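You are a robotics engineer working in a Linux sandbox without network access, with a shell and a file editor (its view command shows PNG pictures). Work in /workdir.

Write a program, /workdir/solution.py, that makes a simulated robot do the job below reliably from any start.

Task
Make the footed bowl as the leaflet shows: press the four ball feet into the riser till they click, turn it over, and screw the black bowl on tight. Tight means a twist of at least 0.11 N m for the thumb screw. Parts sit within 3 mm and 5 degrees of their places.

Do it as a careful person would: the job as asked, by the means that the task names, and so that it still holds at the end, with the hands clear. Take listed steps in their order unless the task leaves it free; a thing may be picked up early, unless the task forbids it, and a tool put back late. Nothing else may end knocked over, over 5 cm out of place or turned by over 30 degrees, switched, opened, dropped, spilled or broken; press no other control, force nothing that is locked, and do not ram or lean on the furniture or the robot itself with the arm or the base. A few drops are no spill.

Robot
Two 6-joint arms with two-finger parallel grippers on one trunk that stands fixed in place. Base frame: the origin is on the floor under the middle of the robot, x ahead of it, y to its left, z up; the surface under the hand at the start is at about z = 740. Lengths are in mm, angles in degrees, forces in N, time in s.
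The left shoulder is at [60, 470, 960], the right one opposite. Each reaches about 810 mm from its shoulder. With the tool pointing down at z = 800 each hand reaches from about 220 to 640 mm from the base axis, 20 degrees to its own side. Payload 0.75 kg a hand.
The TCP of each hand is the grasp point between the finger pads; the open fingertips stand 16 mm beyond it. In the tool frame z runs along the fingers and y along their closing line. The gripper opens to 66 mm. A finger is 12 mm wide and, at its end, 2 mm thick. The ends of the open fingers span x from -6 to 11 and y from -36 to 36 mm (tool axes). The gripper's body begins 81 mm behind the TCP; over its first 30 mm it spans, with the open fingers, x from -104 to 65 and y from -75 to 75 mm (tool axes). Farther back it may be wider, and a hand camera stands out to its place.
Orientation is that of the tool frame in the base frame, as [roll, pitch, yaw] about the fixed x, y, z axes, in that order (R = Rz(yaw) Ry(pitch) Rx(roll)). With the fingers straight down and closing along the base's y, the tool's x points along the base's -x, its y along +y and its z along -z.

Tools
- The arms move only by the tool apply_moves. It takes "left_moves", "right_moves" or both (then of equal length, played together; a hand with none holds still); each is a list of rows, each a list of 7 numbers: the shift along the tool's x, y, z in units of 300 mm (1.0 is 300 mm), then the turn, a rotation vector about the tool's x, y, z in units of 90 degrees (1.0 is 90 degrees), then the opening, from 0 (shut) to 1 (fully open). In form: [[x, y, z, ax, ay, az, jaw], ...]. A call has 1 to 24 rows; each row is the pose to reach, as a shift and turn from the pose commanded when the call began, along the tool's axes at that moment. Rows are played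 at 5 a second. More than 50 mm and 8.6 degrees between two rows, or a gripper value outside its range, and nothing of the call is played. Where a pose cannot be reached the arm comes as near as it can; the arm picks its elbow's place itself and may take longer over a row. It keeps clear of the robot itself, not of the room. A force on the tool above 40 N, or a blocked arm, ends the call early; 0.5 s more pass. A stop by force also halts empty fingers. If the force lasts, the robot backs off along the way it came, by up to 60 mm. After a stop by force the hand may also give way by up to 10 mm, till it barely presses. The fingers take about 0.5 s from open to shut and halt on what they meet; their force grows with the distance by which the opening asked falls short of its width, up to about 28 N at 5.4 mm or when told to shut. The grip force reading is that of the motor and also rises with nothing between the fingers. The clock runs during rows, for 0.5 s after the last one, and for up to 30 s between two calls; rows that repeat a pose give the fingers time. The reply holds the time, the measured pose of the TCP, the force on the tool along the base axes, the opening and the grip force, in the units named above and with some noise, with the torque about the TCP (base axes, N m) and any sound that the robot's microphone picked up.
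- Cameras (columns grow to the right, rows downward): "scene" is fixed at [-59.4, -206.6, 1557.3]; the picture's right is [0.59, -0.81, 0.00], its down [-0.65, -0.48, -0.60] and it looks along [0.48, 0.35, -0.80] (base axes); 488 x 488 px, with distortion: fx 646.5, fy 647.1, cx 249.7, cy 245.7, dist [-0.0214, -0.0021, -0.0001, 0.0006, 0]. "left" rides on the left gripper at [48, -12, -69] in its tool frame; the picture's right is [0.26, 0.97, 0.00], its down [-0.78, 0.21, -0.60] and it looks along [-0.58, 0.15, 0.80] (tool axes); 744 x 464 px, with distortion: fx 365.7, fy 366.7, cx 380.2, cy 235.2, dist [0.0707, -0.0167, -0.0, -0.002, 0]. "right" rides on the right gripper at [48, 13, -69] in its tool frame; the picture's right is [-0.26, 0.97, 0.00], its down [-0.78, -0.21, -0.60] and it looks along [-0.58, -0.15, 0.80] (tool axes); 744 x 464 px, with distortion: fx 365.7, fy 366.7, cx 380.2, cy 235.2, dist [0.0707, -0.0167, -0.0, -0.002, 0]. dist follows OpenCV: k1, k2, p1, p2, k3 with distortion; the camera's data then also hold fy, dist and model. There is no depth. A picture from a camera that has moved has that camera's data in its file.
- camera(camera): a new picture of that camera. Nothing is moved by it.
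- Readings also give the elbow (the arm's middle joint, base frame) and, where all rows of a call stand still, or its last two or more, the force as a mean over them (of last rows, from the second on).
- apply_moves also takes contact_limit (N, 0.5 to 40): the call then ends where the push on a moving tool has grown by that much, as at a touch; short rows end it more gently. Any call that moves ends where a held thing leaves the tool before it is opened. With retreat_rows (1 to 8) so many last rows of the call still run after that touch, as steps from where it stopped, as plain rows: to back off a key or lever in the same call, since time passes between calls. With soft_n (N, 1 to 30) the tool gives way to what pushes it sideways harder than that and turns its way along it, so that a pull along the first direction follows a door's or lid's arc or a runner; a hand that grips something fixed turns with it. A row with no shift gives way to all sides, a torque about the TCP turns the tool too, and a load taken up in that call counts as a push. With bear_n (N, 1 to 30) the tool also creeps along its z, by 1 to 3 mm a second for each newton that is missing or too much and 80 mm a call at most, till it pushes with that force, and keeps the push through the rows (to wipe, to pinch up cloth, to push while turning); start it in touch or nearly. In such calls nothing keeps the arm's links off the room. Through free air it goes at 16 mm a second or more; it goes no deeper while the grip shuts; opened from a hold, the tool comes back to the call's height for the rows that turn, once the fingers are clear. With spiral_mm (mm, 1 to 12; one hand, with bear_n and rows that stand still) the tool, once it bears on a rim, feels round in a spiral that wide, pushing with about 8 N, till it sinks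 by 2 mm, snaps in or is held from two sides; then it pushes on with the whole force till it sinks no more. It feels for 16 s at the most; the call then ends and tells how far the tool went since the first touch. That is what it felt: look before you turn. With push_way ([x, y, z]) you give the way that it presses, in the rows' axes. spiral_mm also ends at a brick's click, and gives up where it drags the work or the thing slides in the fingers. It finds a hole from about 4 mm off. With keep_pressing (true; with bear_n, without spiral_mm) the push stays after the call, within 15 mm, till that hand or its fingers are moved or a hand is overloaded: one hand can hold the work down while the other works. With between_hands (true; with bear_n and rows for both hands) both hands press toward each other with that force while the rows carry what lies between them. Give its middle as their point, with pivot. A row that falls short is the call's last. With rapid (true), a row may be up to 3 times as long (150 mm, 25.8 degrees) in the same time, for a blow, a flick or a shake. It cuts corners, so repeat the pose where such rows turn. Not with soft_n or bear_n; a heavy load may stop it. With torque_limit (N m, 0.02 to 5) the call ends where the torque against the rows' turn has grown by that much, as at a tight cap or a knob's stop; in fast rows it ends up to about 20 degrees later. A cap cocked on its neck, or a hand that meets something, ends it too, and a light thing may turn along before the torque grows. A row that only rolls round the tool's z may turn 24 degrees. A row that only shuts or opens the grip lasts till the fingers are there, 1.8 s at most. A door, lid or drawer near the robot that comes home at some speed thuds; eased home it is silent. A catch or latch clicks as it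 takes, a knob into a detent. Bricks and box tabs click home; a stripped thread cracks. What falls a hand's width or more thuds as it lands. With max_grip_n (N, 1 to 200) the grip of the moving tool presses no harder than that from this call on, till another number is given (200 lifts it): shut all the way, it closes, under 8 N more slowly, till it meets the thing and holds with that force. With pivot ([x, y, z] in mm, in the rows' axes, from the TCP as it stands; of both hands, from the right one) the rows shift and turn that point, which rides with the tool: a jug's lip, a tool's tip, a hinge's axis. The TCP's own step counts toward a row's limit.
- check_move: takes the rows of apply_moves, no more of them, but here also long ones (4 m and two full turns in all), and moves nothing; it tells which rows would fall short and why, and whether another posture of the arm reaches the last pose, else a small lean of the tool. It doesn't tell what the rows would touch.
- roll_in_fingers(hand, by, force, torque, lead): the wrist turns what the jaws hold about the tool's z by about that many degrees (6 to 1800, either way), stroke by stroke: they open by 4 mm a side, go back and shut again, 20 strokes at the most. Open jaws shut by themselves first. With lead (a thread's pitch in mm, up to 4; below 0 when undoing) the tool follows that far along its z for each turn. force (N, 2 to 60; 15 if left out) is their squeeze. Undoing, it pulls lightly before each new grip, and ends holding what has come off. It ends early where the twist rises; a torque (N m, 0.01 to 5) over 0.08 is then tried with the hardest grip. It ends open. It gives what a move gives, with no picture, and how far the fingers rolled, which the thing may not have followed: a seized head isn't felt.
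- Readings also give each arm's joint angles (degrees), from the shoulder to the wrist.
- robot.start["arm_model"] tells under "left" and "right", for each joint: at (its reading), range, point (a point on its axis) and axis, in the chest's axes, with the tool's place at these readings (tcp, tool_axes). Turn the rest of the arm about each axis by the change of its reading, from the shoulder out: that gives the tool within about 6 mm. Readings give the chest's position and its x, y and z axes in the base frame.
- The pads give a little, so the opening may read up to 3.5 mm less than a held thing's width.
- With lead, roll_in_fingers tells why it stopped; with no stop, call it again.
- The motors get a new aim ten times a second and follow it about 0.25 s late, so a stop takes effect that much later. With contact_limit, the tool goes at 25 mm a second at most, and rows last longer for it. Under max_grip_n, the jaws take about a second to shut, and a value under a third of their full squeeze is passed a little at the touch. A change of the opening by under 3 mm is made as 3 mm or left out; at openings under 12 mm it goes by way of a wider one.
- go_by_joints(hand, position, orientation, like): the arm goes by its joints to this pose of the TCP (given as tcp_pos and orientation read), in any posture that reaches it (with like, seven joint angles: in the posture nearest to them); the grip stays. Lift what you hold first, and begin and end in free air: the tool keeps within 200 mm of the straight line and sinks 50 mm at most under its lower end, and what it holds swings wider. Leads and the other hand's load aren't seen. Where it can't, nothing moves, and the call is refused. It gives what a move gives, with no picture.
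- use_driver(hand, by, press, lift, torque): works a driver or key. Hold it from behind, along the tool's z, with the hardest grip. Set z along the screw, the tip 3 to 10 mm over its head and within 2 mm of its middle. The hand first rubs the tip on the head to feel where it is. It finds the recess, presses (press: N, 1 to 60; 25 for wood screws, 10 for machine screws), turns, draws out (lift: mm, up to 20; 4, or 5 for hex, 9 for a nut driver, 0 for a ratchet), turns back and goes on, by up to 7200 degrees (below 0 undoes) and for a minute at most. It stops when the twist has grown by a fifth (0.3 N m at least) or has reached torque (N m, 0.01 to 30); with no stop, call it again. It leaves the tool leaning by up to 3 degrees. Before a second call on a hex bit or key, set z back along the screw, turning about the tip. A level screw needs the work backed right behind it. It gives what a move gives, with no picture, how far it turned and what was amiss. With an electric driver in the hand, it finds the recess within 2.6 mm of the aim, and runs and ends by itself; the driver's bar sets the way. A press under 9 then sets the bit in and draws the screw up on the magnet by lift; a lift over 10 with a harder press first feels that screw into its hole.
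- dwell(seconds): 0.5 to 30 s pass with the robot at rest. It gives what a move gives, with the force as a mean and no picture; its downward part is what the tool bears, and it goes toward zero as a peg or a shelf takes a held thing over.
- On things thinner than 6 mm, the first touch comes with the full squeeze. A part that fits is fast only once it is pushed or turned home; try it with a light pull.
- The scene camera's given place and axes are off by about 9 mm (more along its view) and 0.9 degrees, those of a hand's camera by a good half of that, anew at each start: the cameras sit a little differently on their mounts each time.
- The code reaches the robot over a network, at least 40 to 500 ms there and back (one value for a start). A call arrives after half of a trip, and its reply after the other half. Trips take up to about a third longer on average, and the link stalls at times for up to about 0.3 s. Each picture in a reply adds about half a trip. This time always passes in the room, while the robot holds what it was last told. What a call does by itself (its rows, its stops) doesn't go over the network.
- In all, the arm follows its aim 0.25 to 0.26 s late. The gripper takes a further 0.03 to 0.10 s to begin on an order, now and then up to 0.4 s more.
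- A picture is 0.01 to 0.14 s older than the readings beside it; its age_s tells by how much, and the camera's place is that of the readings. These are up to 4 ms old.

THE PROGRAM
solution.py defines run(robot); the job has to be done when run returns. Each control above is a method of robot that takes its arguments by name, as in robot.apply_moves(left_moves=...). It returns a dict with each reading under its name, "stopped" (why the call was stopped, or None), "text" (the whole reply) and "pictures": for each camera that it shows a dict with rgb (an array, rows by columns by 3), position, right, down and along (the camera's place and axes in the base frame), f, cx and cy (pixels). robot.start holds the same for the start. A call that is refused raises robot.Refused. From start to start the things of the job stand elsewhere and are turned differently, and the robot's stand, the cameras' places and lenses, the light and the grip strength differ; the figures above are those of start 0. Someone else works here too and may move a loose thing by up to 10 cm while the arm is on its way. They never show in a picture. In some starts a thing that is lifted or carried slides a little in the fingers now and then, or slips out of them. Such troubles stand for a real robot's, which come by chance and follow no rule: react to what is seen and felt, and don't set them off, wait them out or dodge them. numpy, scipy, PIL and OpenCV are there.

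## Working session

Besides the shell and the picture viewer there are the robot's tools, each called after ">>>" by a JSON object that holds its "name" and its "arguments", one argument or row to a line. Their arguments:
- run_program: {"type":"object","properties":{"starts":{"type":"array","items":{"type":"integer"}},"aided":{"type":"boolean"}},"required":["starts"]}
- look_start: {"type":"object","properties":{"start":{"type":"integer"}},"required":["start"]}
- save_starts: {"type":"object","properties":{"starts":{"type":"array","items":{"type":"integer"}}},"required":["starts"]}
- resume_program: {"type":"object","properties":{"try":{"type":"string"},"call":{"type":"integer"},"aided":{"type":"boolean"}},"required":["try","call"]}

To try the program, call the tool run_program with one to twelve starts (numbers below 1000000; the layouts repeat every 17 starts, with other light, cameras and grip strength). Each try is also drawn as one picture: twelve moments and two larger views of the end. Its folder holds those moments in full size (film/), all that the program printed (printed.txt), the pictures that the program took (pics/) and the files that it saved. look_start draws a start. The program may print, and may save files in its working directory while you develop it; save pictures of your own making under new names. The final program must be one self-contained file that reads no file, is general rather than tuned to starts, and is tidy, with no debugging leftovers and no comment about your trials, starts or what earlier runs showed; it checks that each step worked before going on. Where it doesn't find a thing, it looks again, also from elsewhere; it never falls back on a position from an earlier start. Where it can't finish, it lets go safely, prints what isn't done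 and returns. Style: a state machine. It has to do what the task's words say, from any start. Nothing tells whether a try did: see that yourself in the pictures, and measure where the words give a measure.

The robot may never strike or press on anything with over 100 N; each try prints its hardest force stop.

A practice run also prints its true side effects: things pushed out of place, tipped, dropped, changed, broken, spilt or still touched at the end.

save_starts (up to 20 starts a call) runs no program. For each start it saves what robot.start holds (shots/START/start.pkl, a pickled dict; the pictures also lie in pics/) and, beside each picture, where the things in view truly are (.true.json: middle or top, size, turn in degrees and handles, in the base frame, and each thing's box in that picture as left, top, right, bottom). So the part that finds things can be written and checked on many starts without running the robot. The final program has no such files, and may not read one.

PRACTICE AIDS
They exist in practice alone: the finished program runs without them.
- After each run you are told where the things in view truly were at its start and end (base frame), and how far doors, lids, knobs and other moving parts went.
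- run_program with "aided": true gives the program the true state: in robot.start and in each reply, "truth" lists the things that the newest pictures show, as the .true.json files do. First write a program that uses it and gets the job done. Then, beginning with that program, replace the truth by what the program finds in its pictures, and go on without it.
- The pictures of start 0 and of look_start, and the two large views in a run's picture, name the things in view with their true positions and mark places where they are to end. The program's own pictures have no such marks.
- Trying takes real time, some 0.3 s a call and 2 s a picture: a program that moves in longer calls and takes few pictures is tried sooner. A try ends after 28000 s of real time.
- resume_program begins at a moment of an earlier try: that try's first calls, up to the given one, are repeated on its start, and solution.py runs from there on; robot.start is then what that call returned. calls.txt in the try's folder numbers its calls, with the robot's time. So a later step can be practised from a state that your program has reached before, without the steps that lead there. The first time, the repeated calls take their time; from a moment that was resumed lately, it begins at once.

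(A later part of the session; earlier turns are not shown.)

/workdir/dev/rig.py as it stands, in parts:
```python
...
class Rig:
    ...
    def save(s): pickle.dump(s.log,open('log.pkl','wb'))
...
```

```bash
cd /workdir && cmp solution.py tmp/final_058.py && echo same; ls runs/058_start97; for s in 97 99 100 101 102 103 104 105 106 107; do d=runs/058_start$s; echo "== $s snaps $(grep -o -i snap $d/calls.txt | wc -l) pops $(grep -o -i -w pop $d/calls.txt | wc -l) thuds $(grep -o -i thud $d/calls.txt | wc -l) cracks $(grep -o -i crack $d/calls.txt | wc -l)"; cat $d/printed.txt | cut -c1-200; done; tail -n 25 runs/058_start97/calls.txt | cut -c1-260; cat dev/check.py
```

```text
same
calls.txt
film
film.png
pics
printed.txt
solution.py
== 97 snaps 0 pops 0 thuds 0 cracks 0
Done: the footed bowl is made.
== 99 snaps 0 pops 0 thuds 0 cracks 0
Done: the footed bowl is made.
== 100 snaps 0 pops 0 thuds 0 cracks 0
Done: the footed bowl is made.
== 101 snaps 0 pops 0 thuds 0 cracks 0
Done: the footed bowl is made.
== 102 snaps 0 pops 0 thuds 0 cracks 0
Setback in take_bowl: stopped in row 7 (left hand): the held thing left the tool; the commanded pose is now the measured one
Done: the footed bowl is made.
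== 103 snaps 0 pops 0 thuds 0 cracks 0
Done: the footed bowl is made.
== 104 snaps 0 pops 0 thuds 0 cracks 0
Done: the footed bowl is made.
== 105 snaps 0 pops 0 thuds 0 cracks 0
Done: the footed bowl is made.
== 106 snaps 0 pops 0 thuds 0 cracks 0
Done: the footed bowl is made.
== 107 snaps 0 pops 0 thuds 0 cracks 0
Setback in lay_down: stopped in row 8 (right hand): the held thing left the tool; the commanded pose is now the measured one
Done: the footed bowl is made.
514 841.3 s apply_moves
515 842.7 s apply_moves
516 843.7 s apply_moves
517 845.8 s apply_moves
518 847.3 s apply_moves
519 849.4 s apply_moves
520 851.4 s apply_moves
521 851.4 s camera
522 853.2 s apply_moves
523 854.2 s apply_moves
524 855.6 s apply_moves
525 856.6 s apply_moves
526 857.6 s apply_moves
527 859.0 s apply_moves
528 860.0 s apply_moves
529 861.0 s apply_moves
530 862.0 s apply_moves
531 863.5 s apply_moves
532 865.1 s apply_moves
533 867.3 s apply_moves
534 869.5 s apply_moves
535 869.6 s camera
536 875.3 s apply_moves
537 875.4 s camera
538 881.8 s apply_moves
import sys,glob,os,re; sys.path.insert(0,'/workdir/dev')
from harness import load
for d in sorted(glob.glob('/workdir/runs/'+sys.argv[1]+'*')):
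    run=os.path.basename(d); H=[]
    for name,k,r in load(run):
        if r and name!='start': H+=[l[7:] for l in r.get('text','').splitlines() if l.startswith('heard')]
    T=open(d+'/trace.txt').read()
    st=re.findall(r'stroke (.*)',T)
    print(run,' '.join(H),'| misses',T.count('not in'),'press',T.count('-- PRESS_FEET'),'lay',T.count('-- LAY_DOWN'),'bowl',T.count('-- SET_BOWL'),'strokes',len(st),'|',st[-1].split('[')[0][-26:] if st else '')
    for l in T.split('\n'):
        if l.startswith(('Setback','Not done','Trace')): print('     ',l[:120])
```

View /workdir/runs/058_start107/film.png

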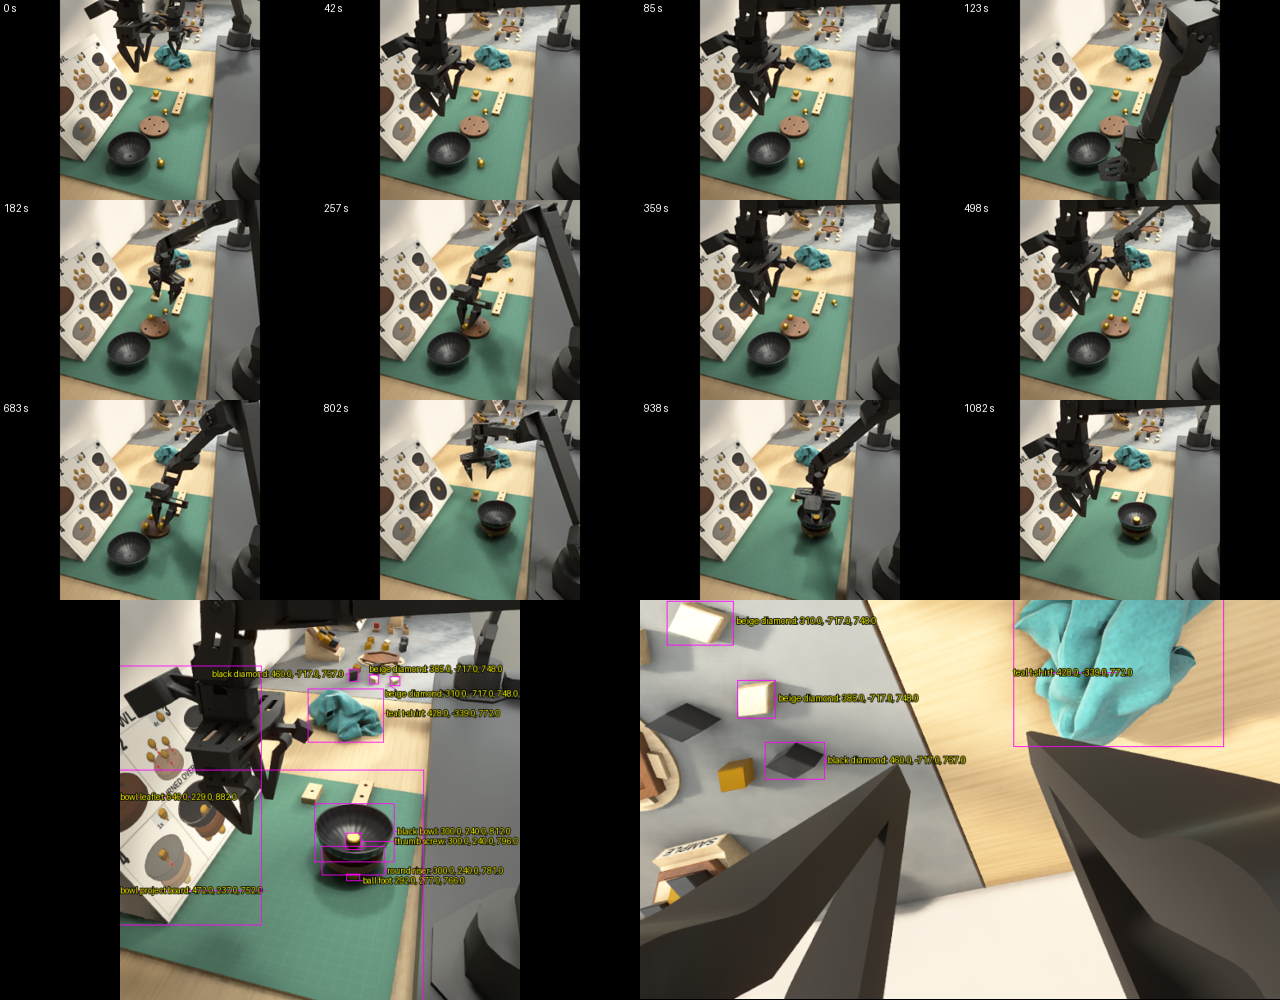

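View /workdir/runs/058_start102/film.png

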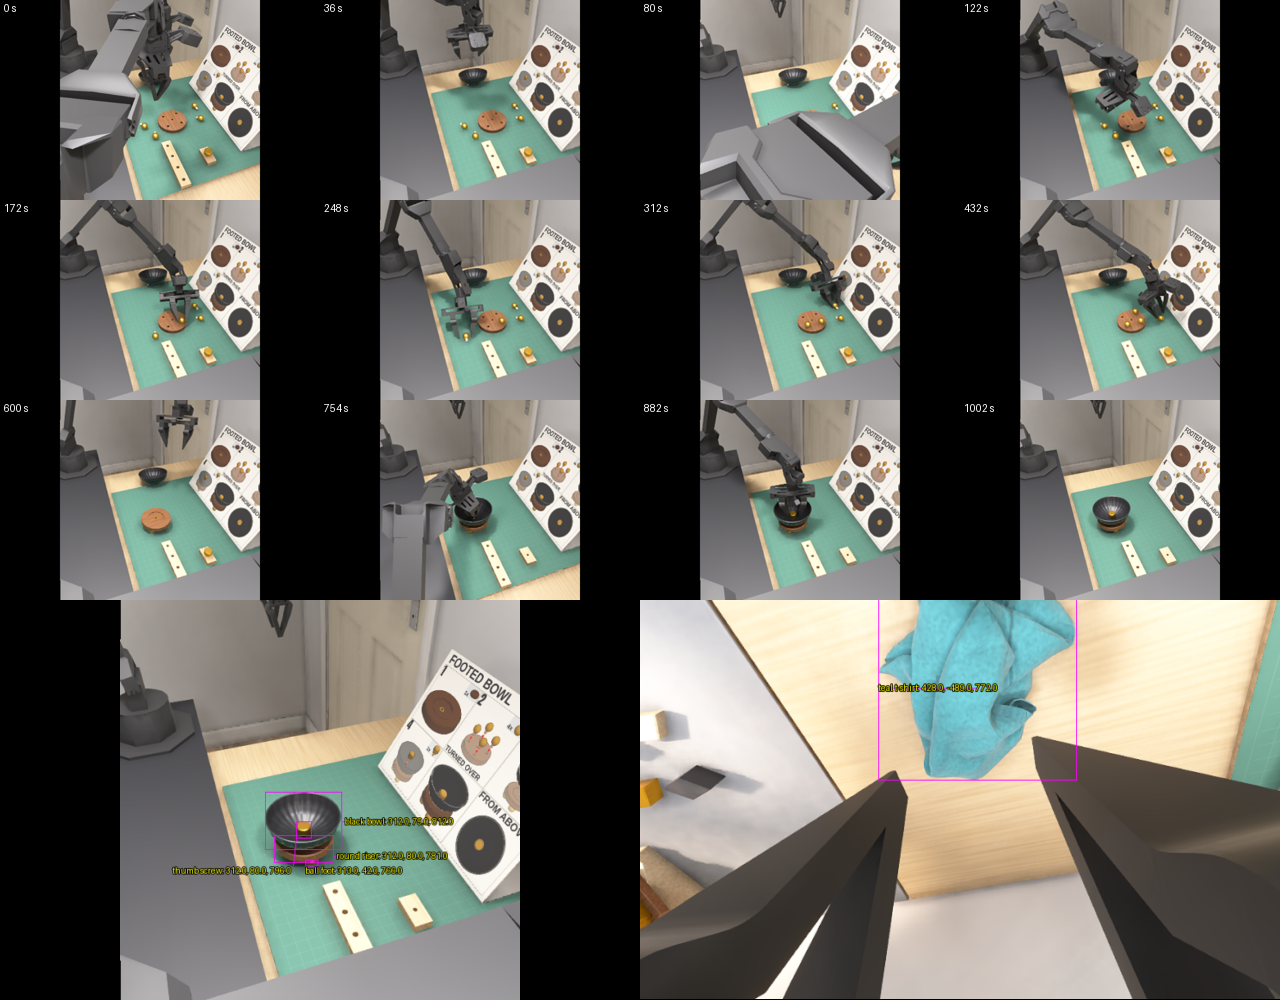

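```bash
cd /workdir && grep -n -E "snap|Done:|Not done|TIGHT|pop" solution.py | cut -c1-190; echo; sed -n '/def tighten/,/^    def /p' solution.py | head -90; tail -n 75 solution.py
```

```text
1050:        self.astray = self.clicked = self.popped = False
1138:        self.clicked |= "snap" in heard or "click" in heard
1139:        self.popped |= "pop" in heard
1558:TIGHT_TWIST = 0.165             # N m over the wrist's own friction; leaves a margin over the 0.11 asked for
1578:    TIGHTEN = auto()
1704:            self.room.things.pop(("fitted", k), None)
1711:            self.room.things.pop(("foot", k), None)
1846:        if self.left.popped:
1847:            self.clicked, self.left.popped = [], False
1939:        self.mishaps.pop()
2385:        return State.TIGHTEN if self.screw_in else State.TAKE_SCREW
2419:            self.room.things.pop("screw", None)
2516:        return State.TIGHTEN
2538:        while turned < STROKE and np.mean(twists[-3:]) < TIGHT_TWIST:
2567:            stiff = twist >= (TIGHT_TWIST if push < 25 else 0.13)
2639:        feet_fast = (len(self.clicked) >= 4 or self.turned) and not self.left.popped
2644:        print("Not done: " + ", ".join(undone) if undone else "Done: the footed bowl is made.")

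    def tighten(self):
        """Turn the screw stroke by stroke, pressing down so that the riser does not turn along."""
        top = at_height(self.riser, SCREW_SET - SCREW_TRAVEL / 2)
        arm, idle = self.over_screw(top)
        axes = tool_axes(bearing(-arm.pose()[1][:, 0]))
        top = self.sight_head(arm, top, 7.0, 2.0)
        self.close_in(arm, axes, TWIST_GRIP, top + 13 * UP)
        push, heights = 15.0, []
        while not self.tight:
            top = self.sight_head(arm, top, 4.0, 1.0)
            heights.append(top[2])
            if len(heights) > 16:
                raise Setback("the screw does not go in")
            self.close_in(arm, axes, TWIST_GRIP, top - HEAD_H / 2 * UP)
            arm.shut_on("screw", 21, 27.5)
            if len(heights) % 4 == 0 and heights[-4] - heights[-1] < 0.8 and top[2] > SCREW_SET - 2:
                head = Feeler(arm, axes, TWIST_GRIP)
                for step in range(10):
                    head.circle(top - HEAD_H / 2 * UP, step)
            for share in (0.5, 1.0):
                arm.step(arm.goal, share * push, TWIST_GRIP)
            turned, twist = self.stroke(arm, idle)
            arm.step(arm.goal)
            stiff = twist >= (TIGHT_TWIST if push < 25 else 0.13)
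            self.tight = stiff and top[2] < max(SCREW_SET, heights[0]) - 2.6
            if stiff and not self.tight:        # stuck high up, so cross-threaded: turn it out again
                arm.twist(-turned)
                turned = 0.0
            arm.grip(31, 2)                     # wider, the fingertips would jam in the bowl's floor
            arm.shift(7 * UP, 6)
            if not self.tight:
                arm.opening, push = 40, min(push + 5 * (twist > 0.08), 25.0)
                for _ in range(2):
                    arm.twist(-turned / 2)
        arm.shift(70 * UP)
        self.note_riser(at_height(top, STANDING_TOP))
        self.note_bowl(at_height(top, BOWL_ON_RISER))
        return State.FINISH

    def finish(self):
            arm.go_by_joints(arm.q)
        held = self.held if self.held and self.held.arm is arm else None
        if held and held.name == "riser" and arm.width > held.width / 2:
            arm.shift(min(MAT_Z + 92 - arm.where(BALL_GRIP)[2], 0) * UP, 6)
        if held and (arm.width < held.width / 2 or held.name == "riser"):
            self.held = held = None
        tcp, axes = arm.pose()
        if tcp[2] < BOWL_ON_RISER + 20:
            if not held and arm.opening == 0:
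                arm.grip(min(arm.width + 10, FULL_OPEN), 3)
            arm.back_off(55, [UP, -axes[:, 2]] if held or self.bowl_on else [unit(UP - axes[:, 2]), UP, -axes[:, 2]])

    def put_down(self):
        """Put the held bowl or screw back where it was taken from, or lay a foot or a screw held askew on the mat."""
        held = self.held
        if held.name == "bowl":
            arm = held.arm
            tcp, axes = arm.cal.tool(held.home)
            self.travel(arm, (line_path(arm, held.home, (tcp + 60 * UP, axes)) or [held.home])[-1], 15.0)
            self.close_in(arm, axes, np.zeros(3), tcp + 15 * UP)
            arm.glide(tcp, axes, 4)
            self.let_go(held.width + 18)
        elif held.name == "screw" and angle_between(held.way, UP) < 57:
            self.stand_screw()
        else:
            self.lay_down()

    def recover(self):
        """Get the hands clear, put down what they hold, and look afresh."""
        for arm in (self.left, self.right):
            arm.failed_at.append(arm.pose())
            self.withdraw(arm)
        if self.held:
            self.put_down()
        return State.SURVEY

    def give_up(self):
        for step in (self.recover, lambda: self.park(self.left), lambda: self.park(self.right)):
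            self.attempt(step)

    def report(self, checked):
        feet_fast = (len(self.clicked) >= 4 or self.turned) and not self.left.popped
        steps = {"the four feet pressed into the riser": feet_fast, "the riser turned over": self.turned,
                 "the bowl set on the riser": self.bowl_on, "the screw tightened": self.tight,
                 "the last check": checked}
        undone = [step for step, done in steps.items() if not done]
        print("Not done: " + ", ".join(undone) if undone else "Done: the footed bowl is made.")

    def attempt(self, step):
        """What a step returns, or None after a setback."""
        try:
            return step()
        except (Setback, self.robot.Refused, ValueError, cv2.error) as trouble:
            print("Setback in %s: %s" % (step.__name__, trouble))
            self.setbacks += 1
            return None

    def run(self):
        state = State.SURVEY
        furthest = 0
        for _ in range(200):
            state = self.attempt(getattr(self, state.name.lower())) or State.RECOVER
            progress = len(self.clicked) + self.turned + self.bowl_on + self.screw_in
            if progress > furthest:
                furthest, self.setbacks = progress, 0
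                self.left.failed_at, self.right.failed_at = [], []
            if state is State.DONE or self.setbacks >= 8:
                break
        if state is not State.DONE:
            self.give_up()
        self.report(state is State.DONE)


def run(robot):
    Job(robot).run()
```

```bash
cd /workdir && ls runs/058_start107/pics | tail -60 | tr '\n' ' '; echo; ls runs/058_start102/pics | tail -70 | tr '\n' ' '; echo; awk '$2>690 && $2<790' runs/058_start107/calls.txt | tr '\n' ';'; echo; awk '$2>590 && $2<720' runs/058_start102/calls.txt | tr '\n' ';'
```

```text
447_left.json 447_left.png 461_left.json 461_left.png 463_left.json 463_left.png 465_left.json 465_left.png 467_left.json 467_left.png 475_left.json 475_left.png 476_left.json 476_left.png 478_left.json 478_left.png 481_left.json 481_left.png 490_left.json 490_left.png 492_left.json 492_left.png 494_left.json 494_left.png 498_left.json 498_left.png 500_left.json 500_left.png 503_left.json 503_left.png 509_left.json 509_left.png 511_left.json 511_left.png 513_left.json 513_left.png 545_left.json 545_left.png 548_left.json 548_left.png 566_left.json 566_left.png 582_left.json 582_left.png 599_left.json 599_left.png 616_left.json 616_left.png 634_left.json 634_left.png 652_left.json 652_left.png 669_left.json 669_left.png 687_left.json 687_left.png 701_left.json 701_left.png 703_left.json 703_left.png 
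418_left.json 418_left.png 421_right.json 421_right.png 423_right.json 423_right.png 425_right.json 425_right.png 427_right.json 427_right.png 429_right.json 429_right.png 433_left.json 433_left.png 435_left.json 435_left.png 438_left.json 438_left.png 440_left.json 440_left.png 447_left.json 447_left.png 448_left.json 448_left.png 451_left.json 451_left.png 453_left.json 453_left.png 462_left.json 462_left.png 465_left.json 465_left.png 470_right.json 470_right.png 473_right.json 473_right.png 475_right.json 475_right.png 479_right.json 479_right.png 486_right.json 486_right.png 488_right.json 488_right.png 490_right.json 490_right.png 516_left.json 516_left.png 520_left.json 520_left.png 538_left.json 538_left.png 556_left.json 556_left.png 575_left.json 575_left.png 591_left.json 591_left.png 608_left.json 608_left.png 625_left.json 625_left.png 642_left.json 642_left.png 660_left.json 660_left.png 673_left.json 673_left.png 676_left.json 676_left.png 
390 691.0 s apply_moves;391 692.0 s apply_moves;392 693.0 s apply_moves;393 694.0 s apply_moves;394 695.4 s apply_moves;395 697.4 s apply_moves;396 701.3 s apply_moves;397 701.4 s camera;398 707.7 s apply_moves;399 707.8 s camera;400 710.0 s apply_moves;401 711.6 s apply_moves;402 712.6 s apply_moves;403 714.0 s apply_moves;404 719.5 s apply_moves;405 722.3 s apply_moves;406 724.5 s apply_moves;407 726.9 s apply_moves;408 730.3 s apply_moves;409 731.8 s apply_moves;410 736.8 s apply_moves;411 740.2 s apply_moves;412 740.3 s camera;413 742.8 s apply_moves;414 742.9 s camera;415 748.6 s apply_moves;416 748.7 s camera;417 751.3 s apply_moves;418 751.4 s camera;419 753.6 s apply_moves;420 755.4 s apply_moves;421 756.4 s apply_moves;422 757.8 s apply_moves;423 760.8 s apply_moves;424 763.9 s apply_moves;425 764.0 s camera;426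 764.2 s camera;427 767.6 s apply_moves;428 767.7 s camera;429 770.2 s apply_moves;430 771.2 s apply_moves;431 771.3 s camera;432 773.3 s apply_moves;433 774.3 s apply_moves;434 776.3 s apply_moves;435 778.7 s apply_moves;436 780.9 s apply_moves;437 782.3 s apply_moves;438 784.4 s apply_moves;439 787.4 s apply_moves;440 787.5 s camera;
361 591.7 s apply_moves;362 591.8 s camera;363 594.3 s apply_moves;364 594.4 s camera;365 597.1 s apply_moves;366 597.2 s camera;367 600.5 s apply_moves;368 600.6 s camera;369 605.3 s apply_moves;370 605.4 s camera;371 608.5 s apply_moves;372 608.6 s camera;373 613.8 s apply_moves;374 616.4 s apply_moves;375 616.5 s camera;376 619.5 s apply_moves;377 619.7 s camera;378 624.4 s apply_moves;379 624.5 s camera;380 627.6 s apply_moves;381 627.7 s camera;382 631.2 s apply_moves;383 631.4 s camera;384 641.5 s apply_moves;385 645.1 s apply_moves;386 645.2 s camera;387 649.3 s apply_moves;388 649.4 s camera;389 655.0 s apply_moves;390 656.1 s apply_moves;391 656.2 s camera;392 660.1 s apply_moves;393 660.2 s camera;394 662.4 s apply_moves;395 664.2 s apply_moves;396 665.2 s apply_moves;397 666.6 s apply_moves;398 669.7 s apply_moves;399 673.3 s apply_moves;400 673.4 s camera;401 673.6 s camera;402 677.0 s apply_moves;403 677.0 s camera;404 679.4 s apply_moves;405 679.5 s camera;406 681.5 s apply_moves;407 682.5 s apply_moves;408 684.5 s apply_moves;409 686.9 s apply_moves;410 689.3 s apply_moves;411 690.7 s apply_moves;412 692.7 s apply_moves;413 697.6 s apply_moves;414 697.7 s camera;415 703.4 s apply_moves;416 704.4 s apply_moves;417 704.5 s camera;418 710.5 s apply_moves;419 711.5 s apply_moves;420 715.9 s apply_moves;421 716.0 s camera;
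```

```bash
cd /workdir && sed -n '1835,1875p' solution.py; echo ...; grep -n "self.clicked\|self.turned =" solution.py; echo ...; sed -n '/def lay_down/,/^    def /p' solution.py; sed -n '/def finish/,/^    def /p' solution.py; ls runs/058_start107/pics/*right.png | sed 's/.*\///' | tr '\n' ' '; echo; ls runs/058_start102/pics/*.png | sed 's/.*\///' | awk -F_ '$1>395 && $1<470' | tr '\n' ' '
```

```text
    def check_riser(self):
        """Measure the riser and see which of its sockets are filled."""
        view = self.look_at(self.left, self.riser, 225)
        top = fit_riser(view, self.riser)
        if top is None:
            raise Setback("the riser is not where it was")
        bore = fit_hole(view, top, BORE_R)
        top = top if bore is None else bore
        heading = socket_heading(view, top)
        if heading is None:
            raise Setback("the riser's sockets were not made out")
        if self.left.popped:
            self.clicked, self.left.popped = [], False
        sockets = socket_places(top, heading)
        strays = [ball for ball in balls_on(view, top)
                  if span(sockets, ball).min() > 7 or (not self.has_clicked(ball) and shows_pin(view, ball))]
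        self.heading = heading
        self.filled = np.array([has_ball(view, socket + SEATED * UP) and all(span(socket, ball) > 12 for ball in strays)
                                for socket in sockets])
        self.note_riser(top)
        self.note_feet([foot for foot in self.feet if span(foot, top) > RISER_R] + strays)
        if self.filled.sum() > len(self.clicked):
            return State.PRESS_FEET
        return State.TURN_OVER if self.filled.all() else State.TAKE_FOOT

    def has_clicked(self, socket):
        return any(span(socket, place) < 15 for place in self.clicked)

    def fitter(self, name):
        """The arm that puts a foot into its socket, or the screw into its holder."""
        return self.left if name == "foot" else self.arm_for(self.holder)

    def fitting_grasp(self, name, centre, way, skip=()):
        """The grasp of a lying thing from behind with which it can be put in at once, or None."""
        tilt = angle_between(way, -UP)
        choices = [(tool_axes(bearing(way), lean, 180), (tilt - lean - 45) / 8)
                   for lean in range(12, 41, 2) if 38 < tilt - lean < 57]
        reach = best_reach(self.room, self.fitter(name), centre, BALL_GRIP, choices, back=55, opening=40, skip=skip)
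        return reach if reach and reach.gap > 2 and reach.cost < 5 else None

    def carrying_grasp(self, name, centre, way, skip):
...
1050:        self.astray = self.clicked = self.popped = False
1138:        self.clicked |= "snap" in heard or "click" in heard
1624:        self.clicked, self.holder = [], None
1625:        self.tipped = self.turned = self.bowl_on = self.screw_in = self.tight = False
1746:        self.turned = bool(top[2] > MAT_Z + RISER_H + SEATED)
1847:            self.clicked, self.left.popped = [], False
1856:        if self.filled.sum() > len(self.clicked):
1861:        return any(span(socket, place) < 15 for place in self.clicked)
2049:            self.clicked.append(socket)
2106:            self.clicked.append(socket)
2108:        self.clicked = list(socket_places(self.riser, self.heading)[self.filled])
2233:        self.clicked = [socket + shift for socket in self.clicked]
2252:        self.turned = True
2639:        feet_fast = (len(self.clicked) >= 4 or self.turned) and not self.left.popped
2660:            progress = len(self.clicked) + self.turned + self.bowl_on + self.screw_in
...
    def lay_down(self):
        """Lay the held foot or screw on a free part of the mat, if possible so that it can be taken for putting in."""
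        room, held = self.room, self.held
        arm, here, shoulder = held.arm, held.arm.where(held.centre), SHOULDER[self.fitter(held.name).side]
        spots = room.cells[::12, ::12].reshape(-1, 3) + (BALL_R if held.name == "foot" else HEAD_R) * UP
        spots = spots[(room.inside_mat(spots) > 25) & (room.to_things(spots - 25 * UP) > 42) & room.within_work(spots)]
        costs = (span(spots, here) / 300 + np.maximum(span(spots, shoulder) - 530, 0) / 40
                 + np.maximum(span(spots, SHOULDER[arm.side]) - 560, 0) / 50
                 + np.maximum(90 - room.inside_mat(spots), 0) / 50
                 + sum(1.0 * (span(spots, place) < 40) for place in self.laid))
        best = None
        for cost, spot in sorted(zip(costs, spots), key=lambda o: o[0])[:40]:
            if best and cost > best[0] - 1:
                break
            headings = np.arange(0, 360, 15)
            grasps = [self.fitting_grasp(held.name, spot, rot_z(heading) @ rot_y(100) @ UP) for heading in headings]
            prices = ndimage.maximum_filter1d([grasp.cost / 3 if grasp else 6.0 for grasp in grasps], 3, mode="wrap")
            choices = [(axes, extra + price) for heading, price in zip(headings, prices)
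                       for axes, extra in self.laying_choices(heading)]
            reach = best_reach(room, arm, spot, held.centre, choices, rise=45, opening=38)
            if reach and (not best or cost + reach.cost < best[0]):
                best = cost + reach.cost, spot, reach
        if best is None:
            raise Setback("no free place to lay a %s down" % held.name)
        _, spot, reach = best
        self.travel(arm, reach.standoff, 25.0)
        self.notice_bowl(arm.look())
        self.close_in(arm, reach.axes, held.centre, spot + 0.5 * UP)
        self.let_go(38)
        self.laid.append(spot)
        if held.name == "screw":
            self.note_screw(spot)
            return State.TAKE_SCREW
        self.note_feet(self.feet + [spot])
        return State.TAKE_FOOT

    def let_go(self, opening):
    def finish(self):
        """See that the bowl stands level with the screw in it, and take the hands away."""
        _, axis = self.sight_bowl()
        if not self.screw_in or angle_between(axis, UP) > 5:
            self.tight = False
            raise Setback("the bowl is not screwed on")
        self.park(self.left)
        self.park(self.right)
        return State.DONE

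    # ---- setbacks

    def withdraw(self, arm):
000_right.png 028_right.png 031_right.png 033_right.png 036_right.png 038_right.png 041_right.png 044_right.png 046_right.png 049_right.png 215_right.png 218_right.png 221_right.png 223_right.png 228_right.png 235_right.png 318_right.png 321_right.png 324_right.png 326_right.png 332_right.png 350_right.png 352_right.png 354_right.png 356_right.png 363_right.png 366_right.png 368_right.png 370_right.png 375_right.png 381_right.png 
397_left.png 407_left.png 409_left.png 411_left.png 414_left.png 416_left.png 418_left.png 421_right.png 423_right.png 425_right.png 427_right.png 429_right.png 433_left.png 435_left.png 438_left.png 440_left.png 447_left.png 448_left.png 451_left.png 453_left.png 462_left.png 465_left.png 
```

```bash
cd /workdir && python3 - <<'E'
from PIL import Image, ImageDraw
def sheet(names,out):
    W,H=420,262
    im=Image.new('RGB',(W*3,H*((len(names)+2)//3)))
    for i,n in enumerate(names):
        p=Image.open(n).convert('RGB').resize((W,H)); ImageDraw.Draw(p).text((4,4),n.split('/')[1][4:]+' '+n.split('/')[-1],fill=(255,0,0))
        im.paste(p,(i%3*W,i//3*H))
    im.save(out)
a=['runs/058_start107/pics/%s_right.png'%k for k in (324,326,332,350,352,354,368,370,375)]
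b=['runs/058_start102/pics/%s_left.png'%k for k in (397,407,409,411,414,416,418,433,435)]
sheet(a,'tmp/slip107.png'); sheet(b,'tmp/slip102.png')
E
sed -n '2085,2112p' solution.py
```

```text
            arm.step(goal, push, point)
        arm.step(arm.q)

    def press_feet(self):
        """Press with the fingertips on the feet that were not heard to click."""
        arm = self.left
        for k in np.flatnonzero(self.filled):
            socket = socket_places(self.riser, self.heading)[k]
            if self.has_clicked(socket):
                continue
            choices = [(axes, lean / 10) for axes, lean in LEVEL_GRIPS if lean < 30]
            ball = socket + SEATED * UP
            reach = best_reach(self.room, arm, ball, BALL_PRESS, choices, rise=30, opening=0, skip=[("fitted", k)])
            if reach is None:
                raise Setback("a foot cannot be reached to press it")
            arm.opening = 0
            self.travel(arm, reach.standoff, opening=0)
            self.close_in(arm, reach.axes, BALL_PRESS, ball + 4 * UP)
            self.close_in(arm, reach.axes, BALL_PRESS, ball + UP)
            arm.clicked = False
            self.press_home(arm, arm.goal, BALL_PRESS)
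            self.clicked.append(socket)
            arm.shift(30 * UP)
        self.clicked = list(socket_places(self.riser, self.heading)[self.filled])
        return State.CHECK_RISER

    # ---- turning the riser over
```

View /workdir/tmp/slip107.png

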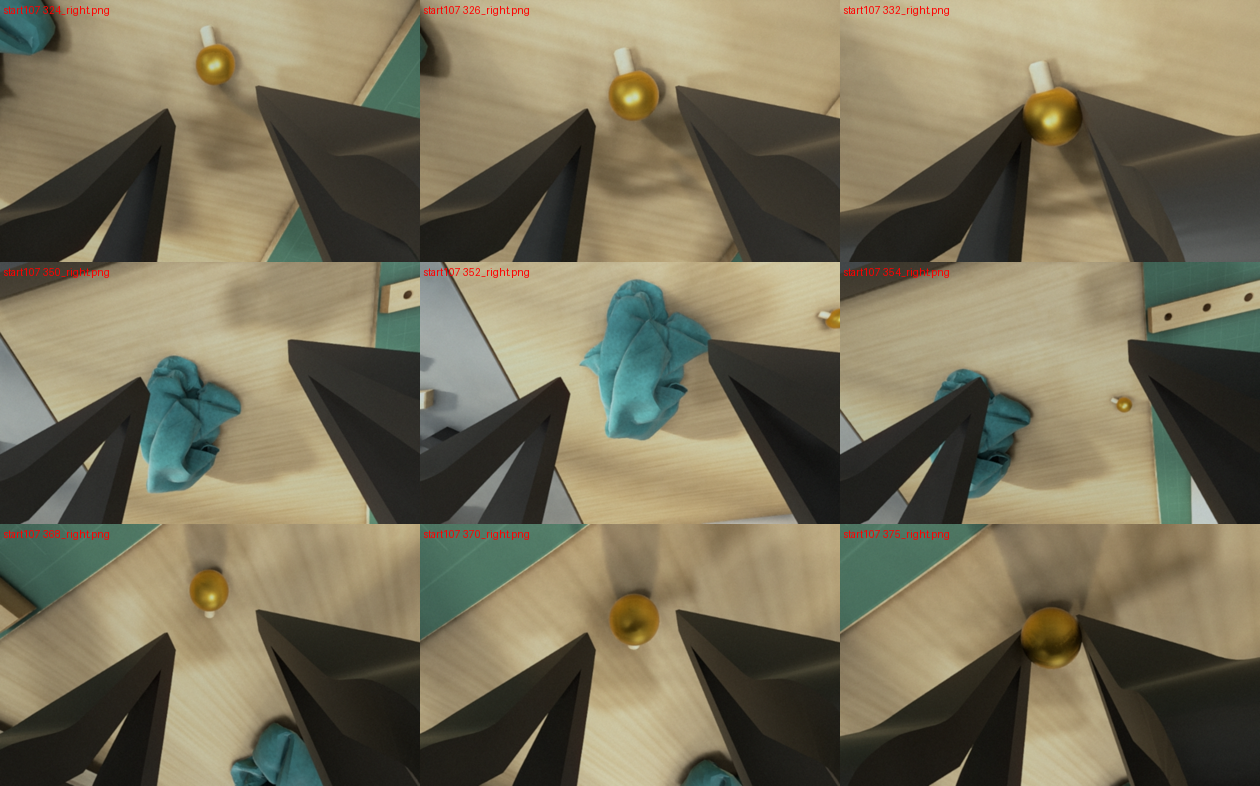

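View /workdir/tmp/slip102.png

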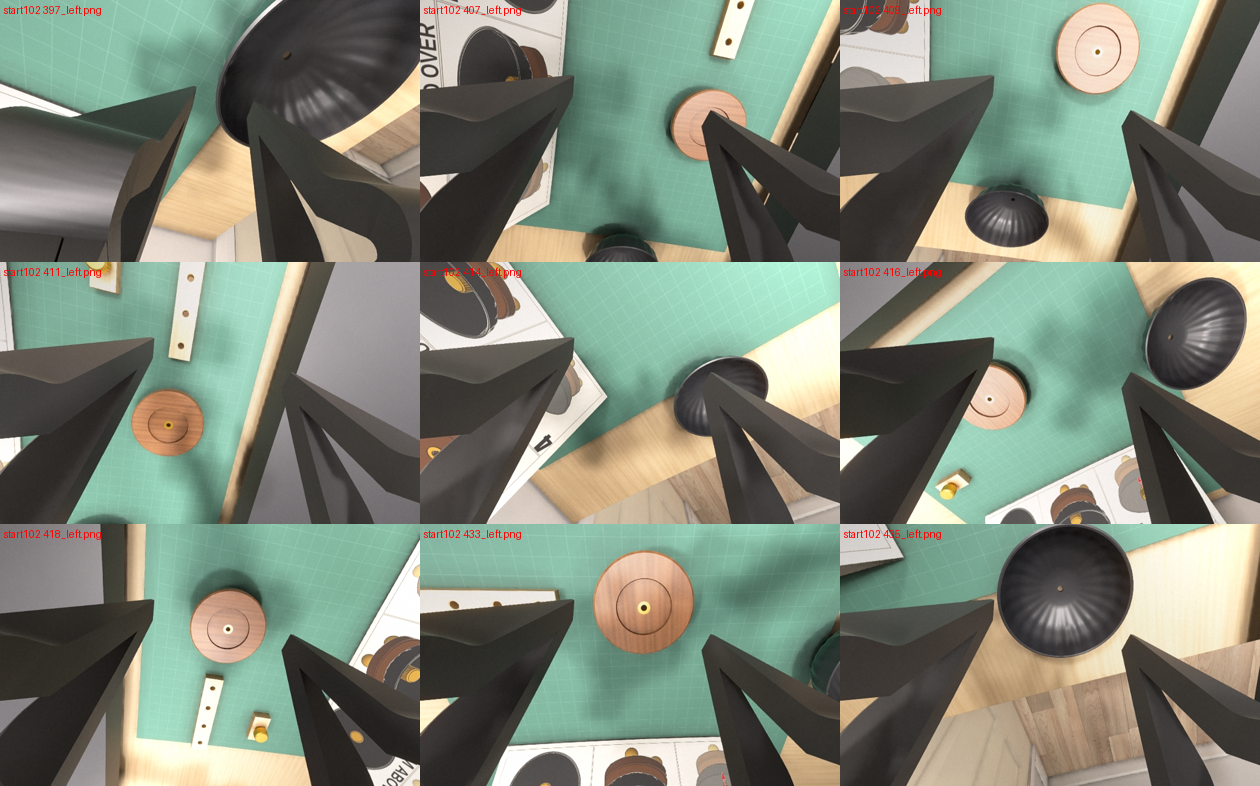

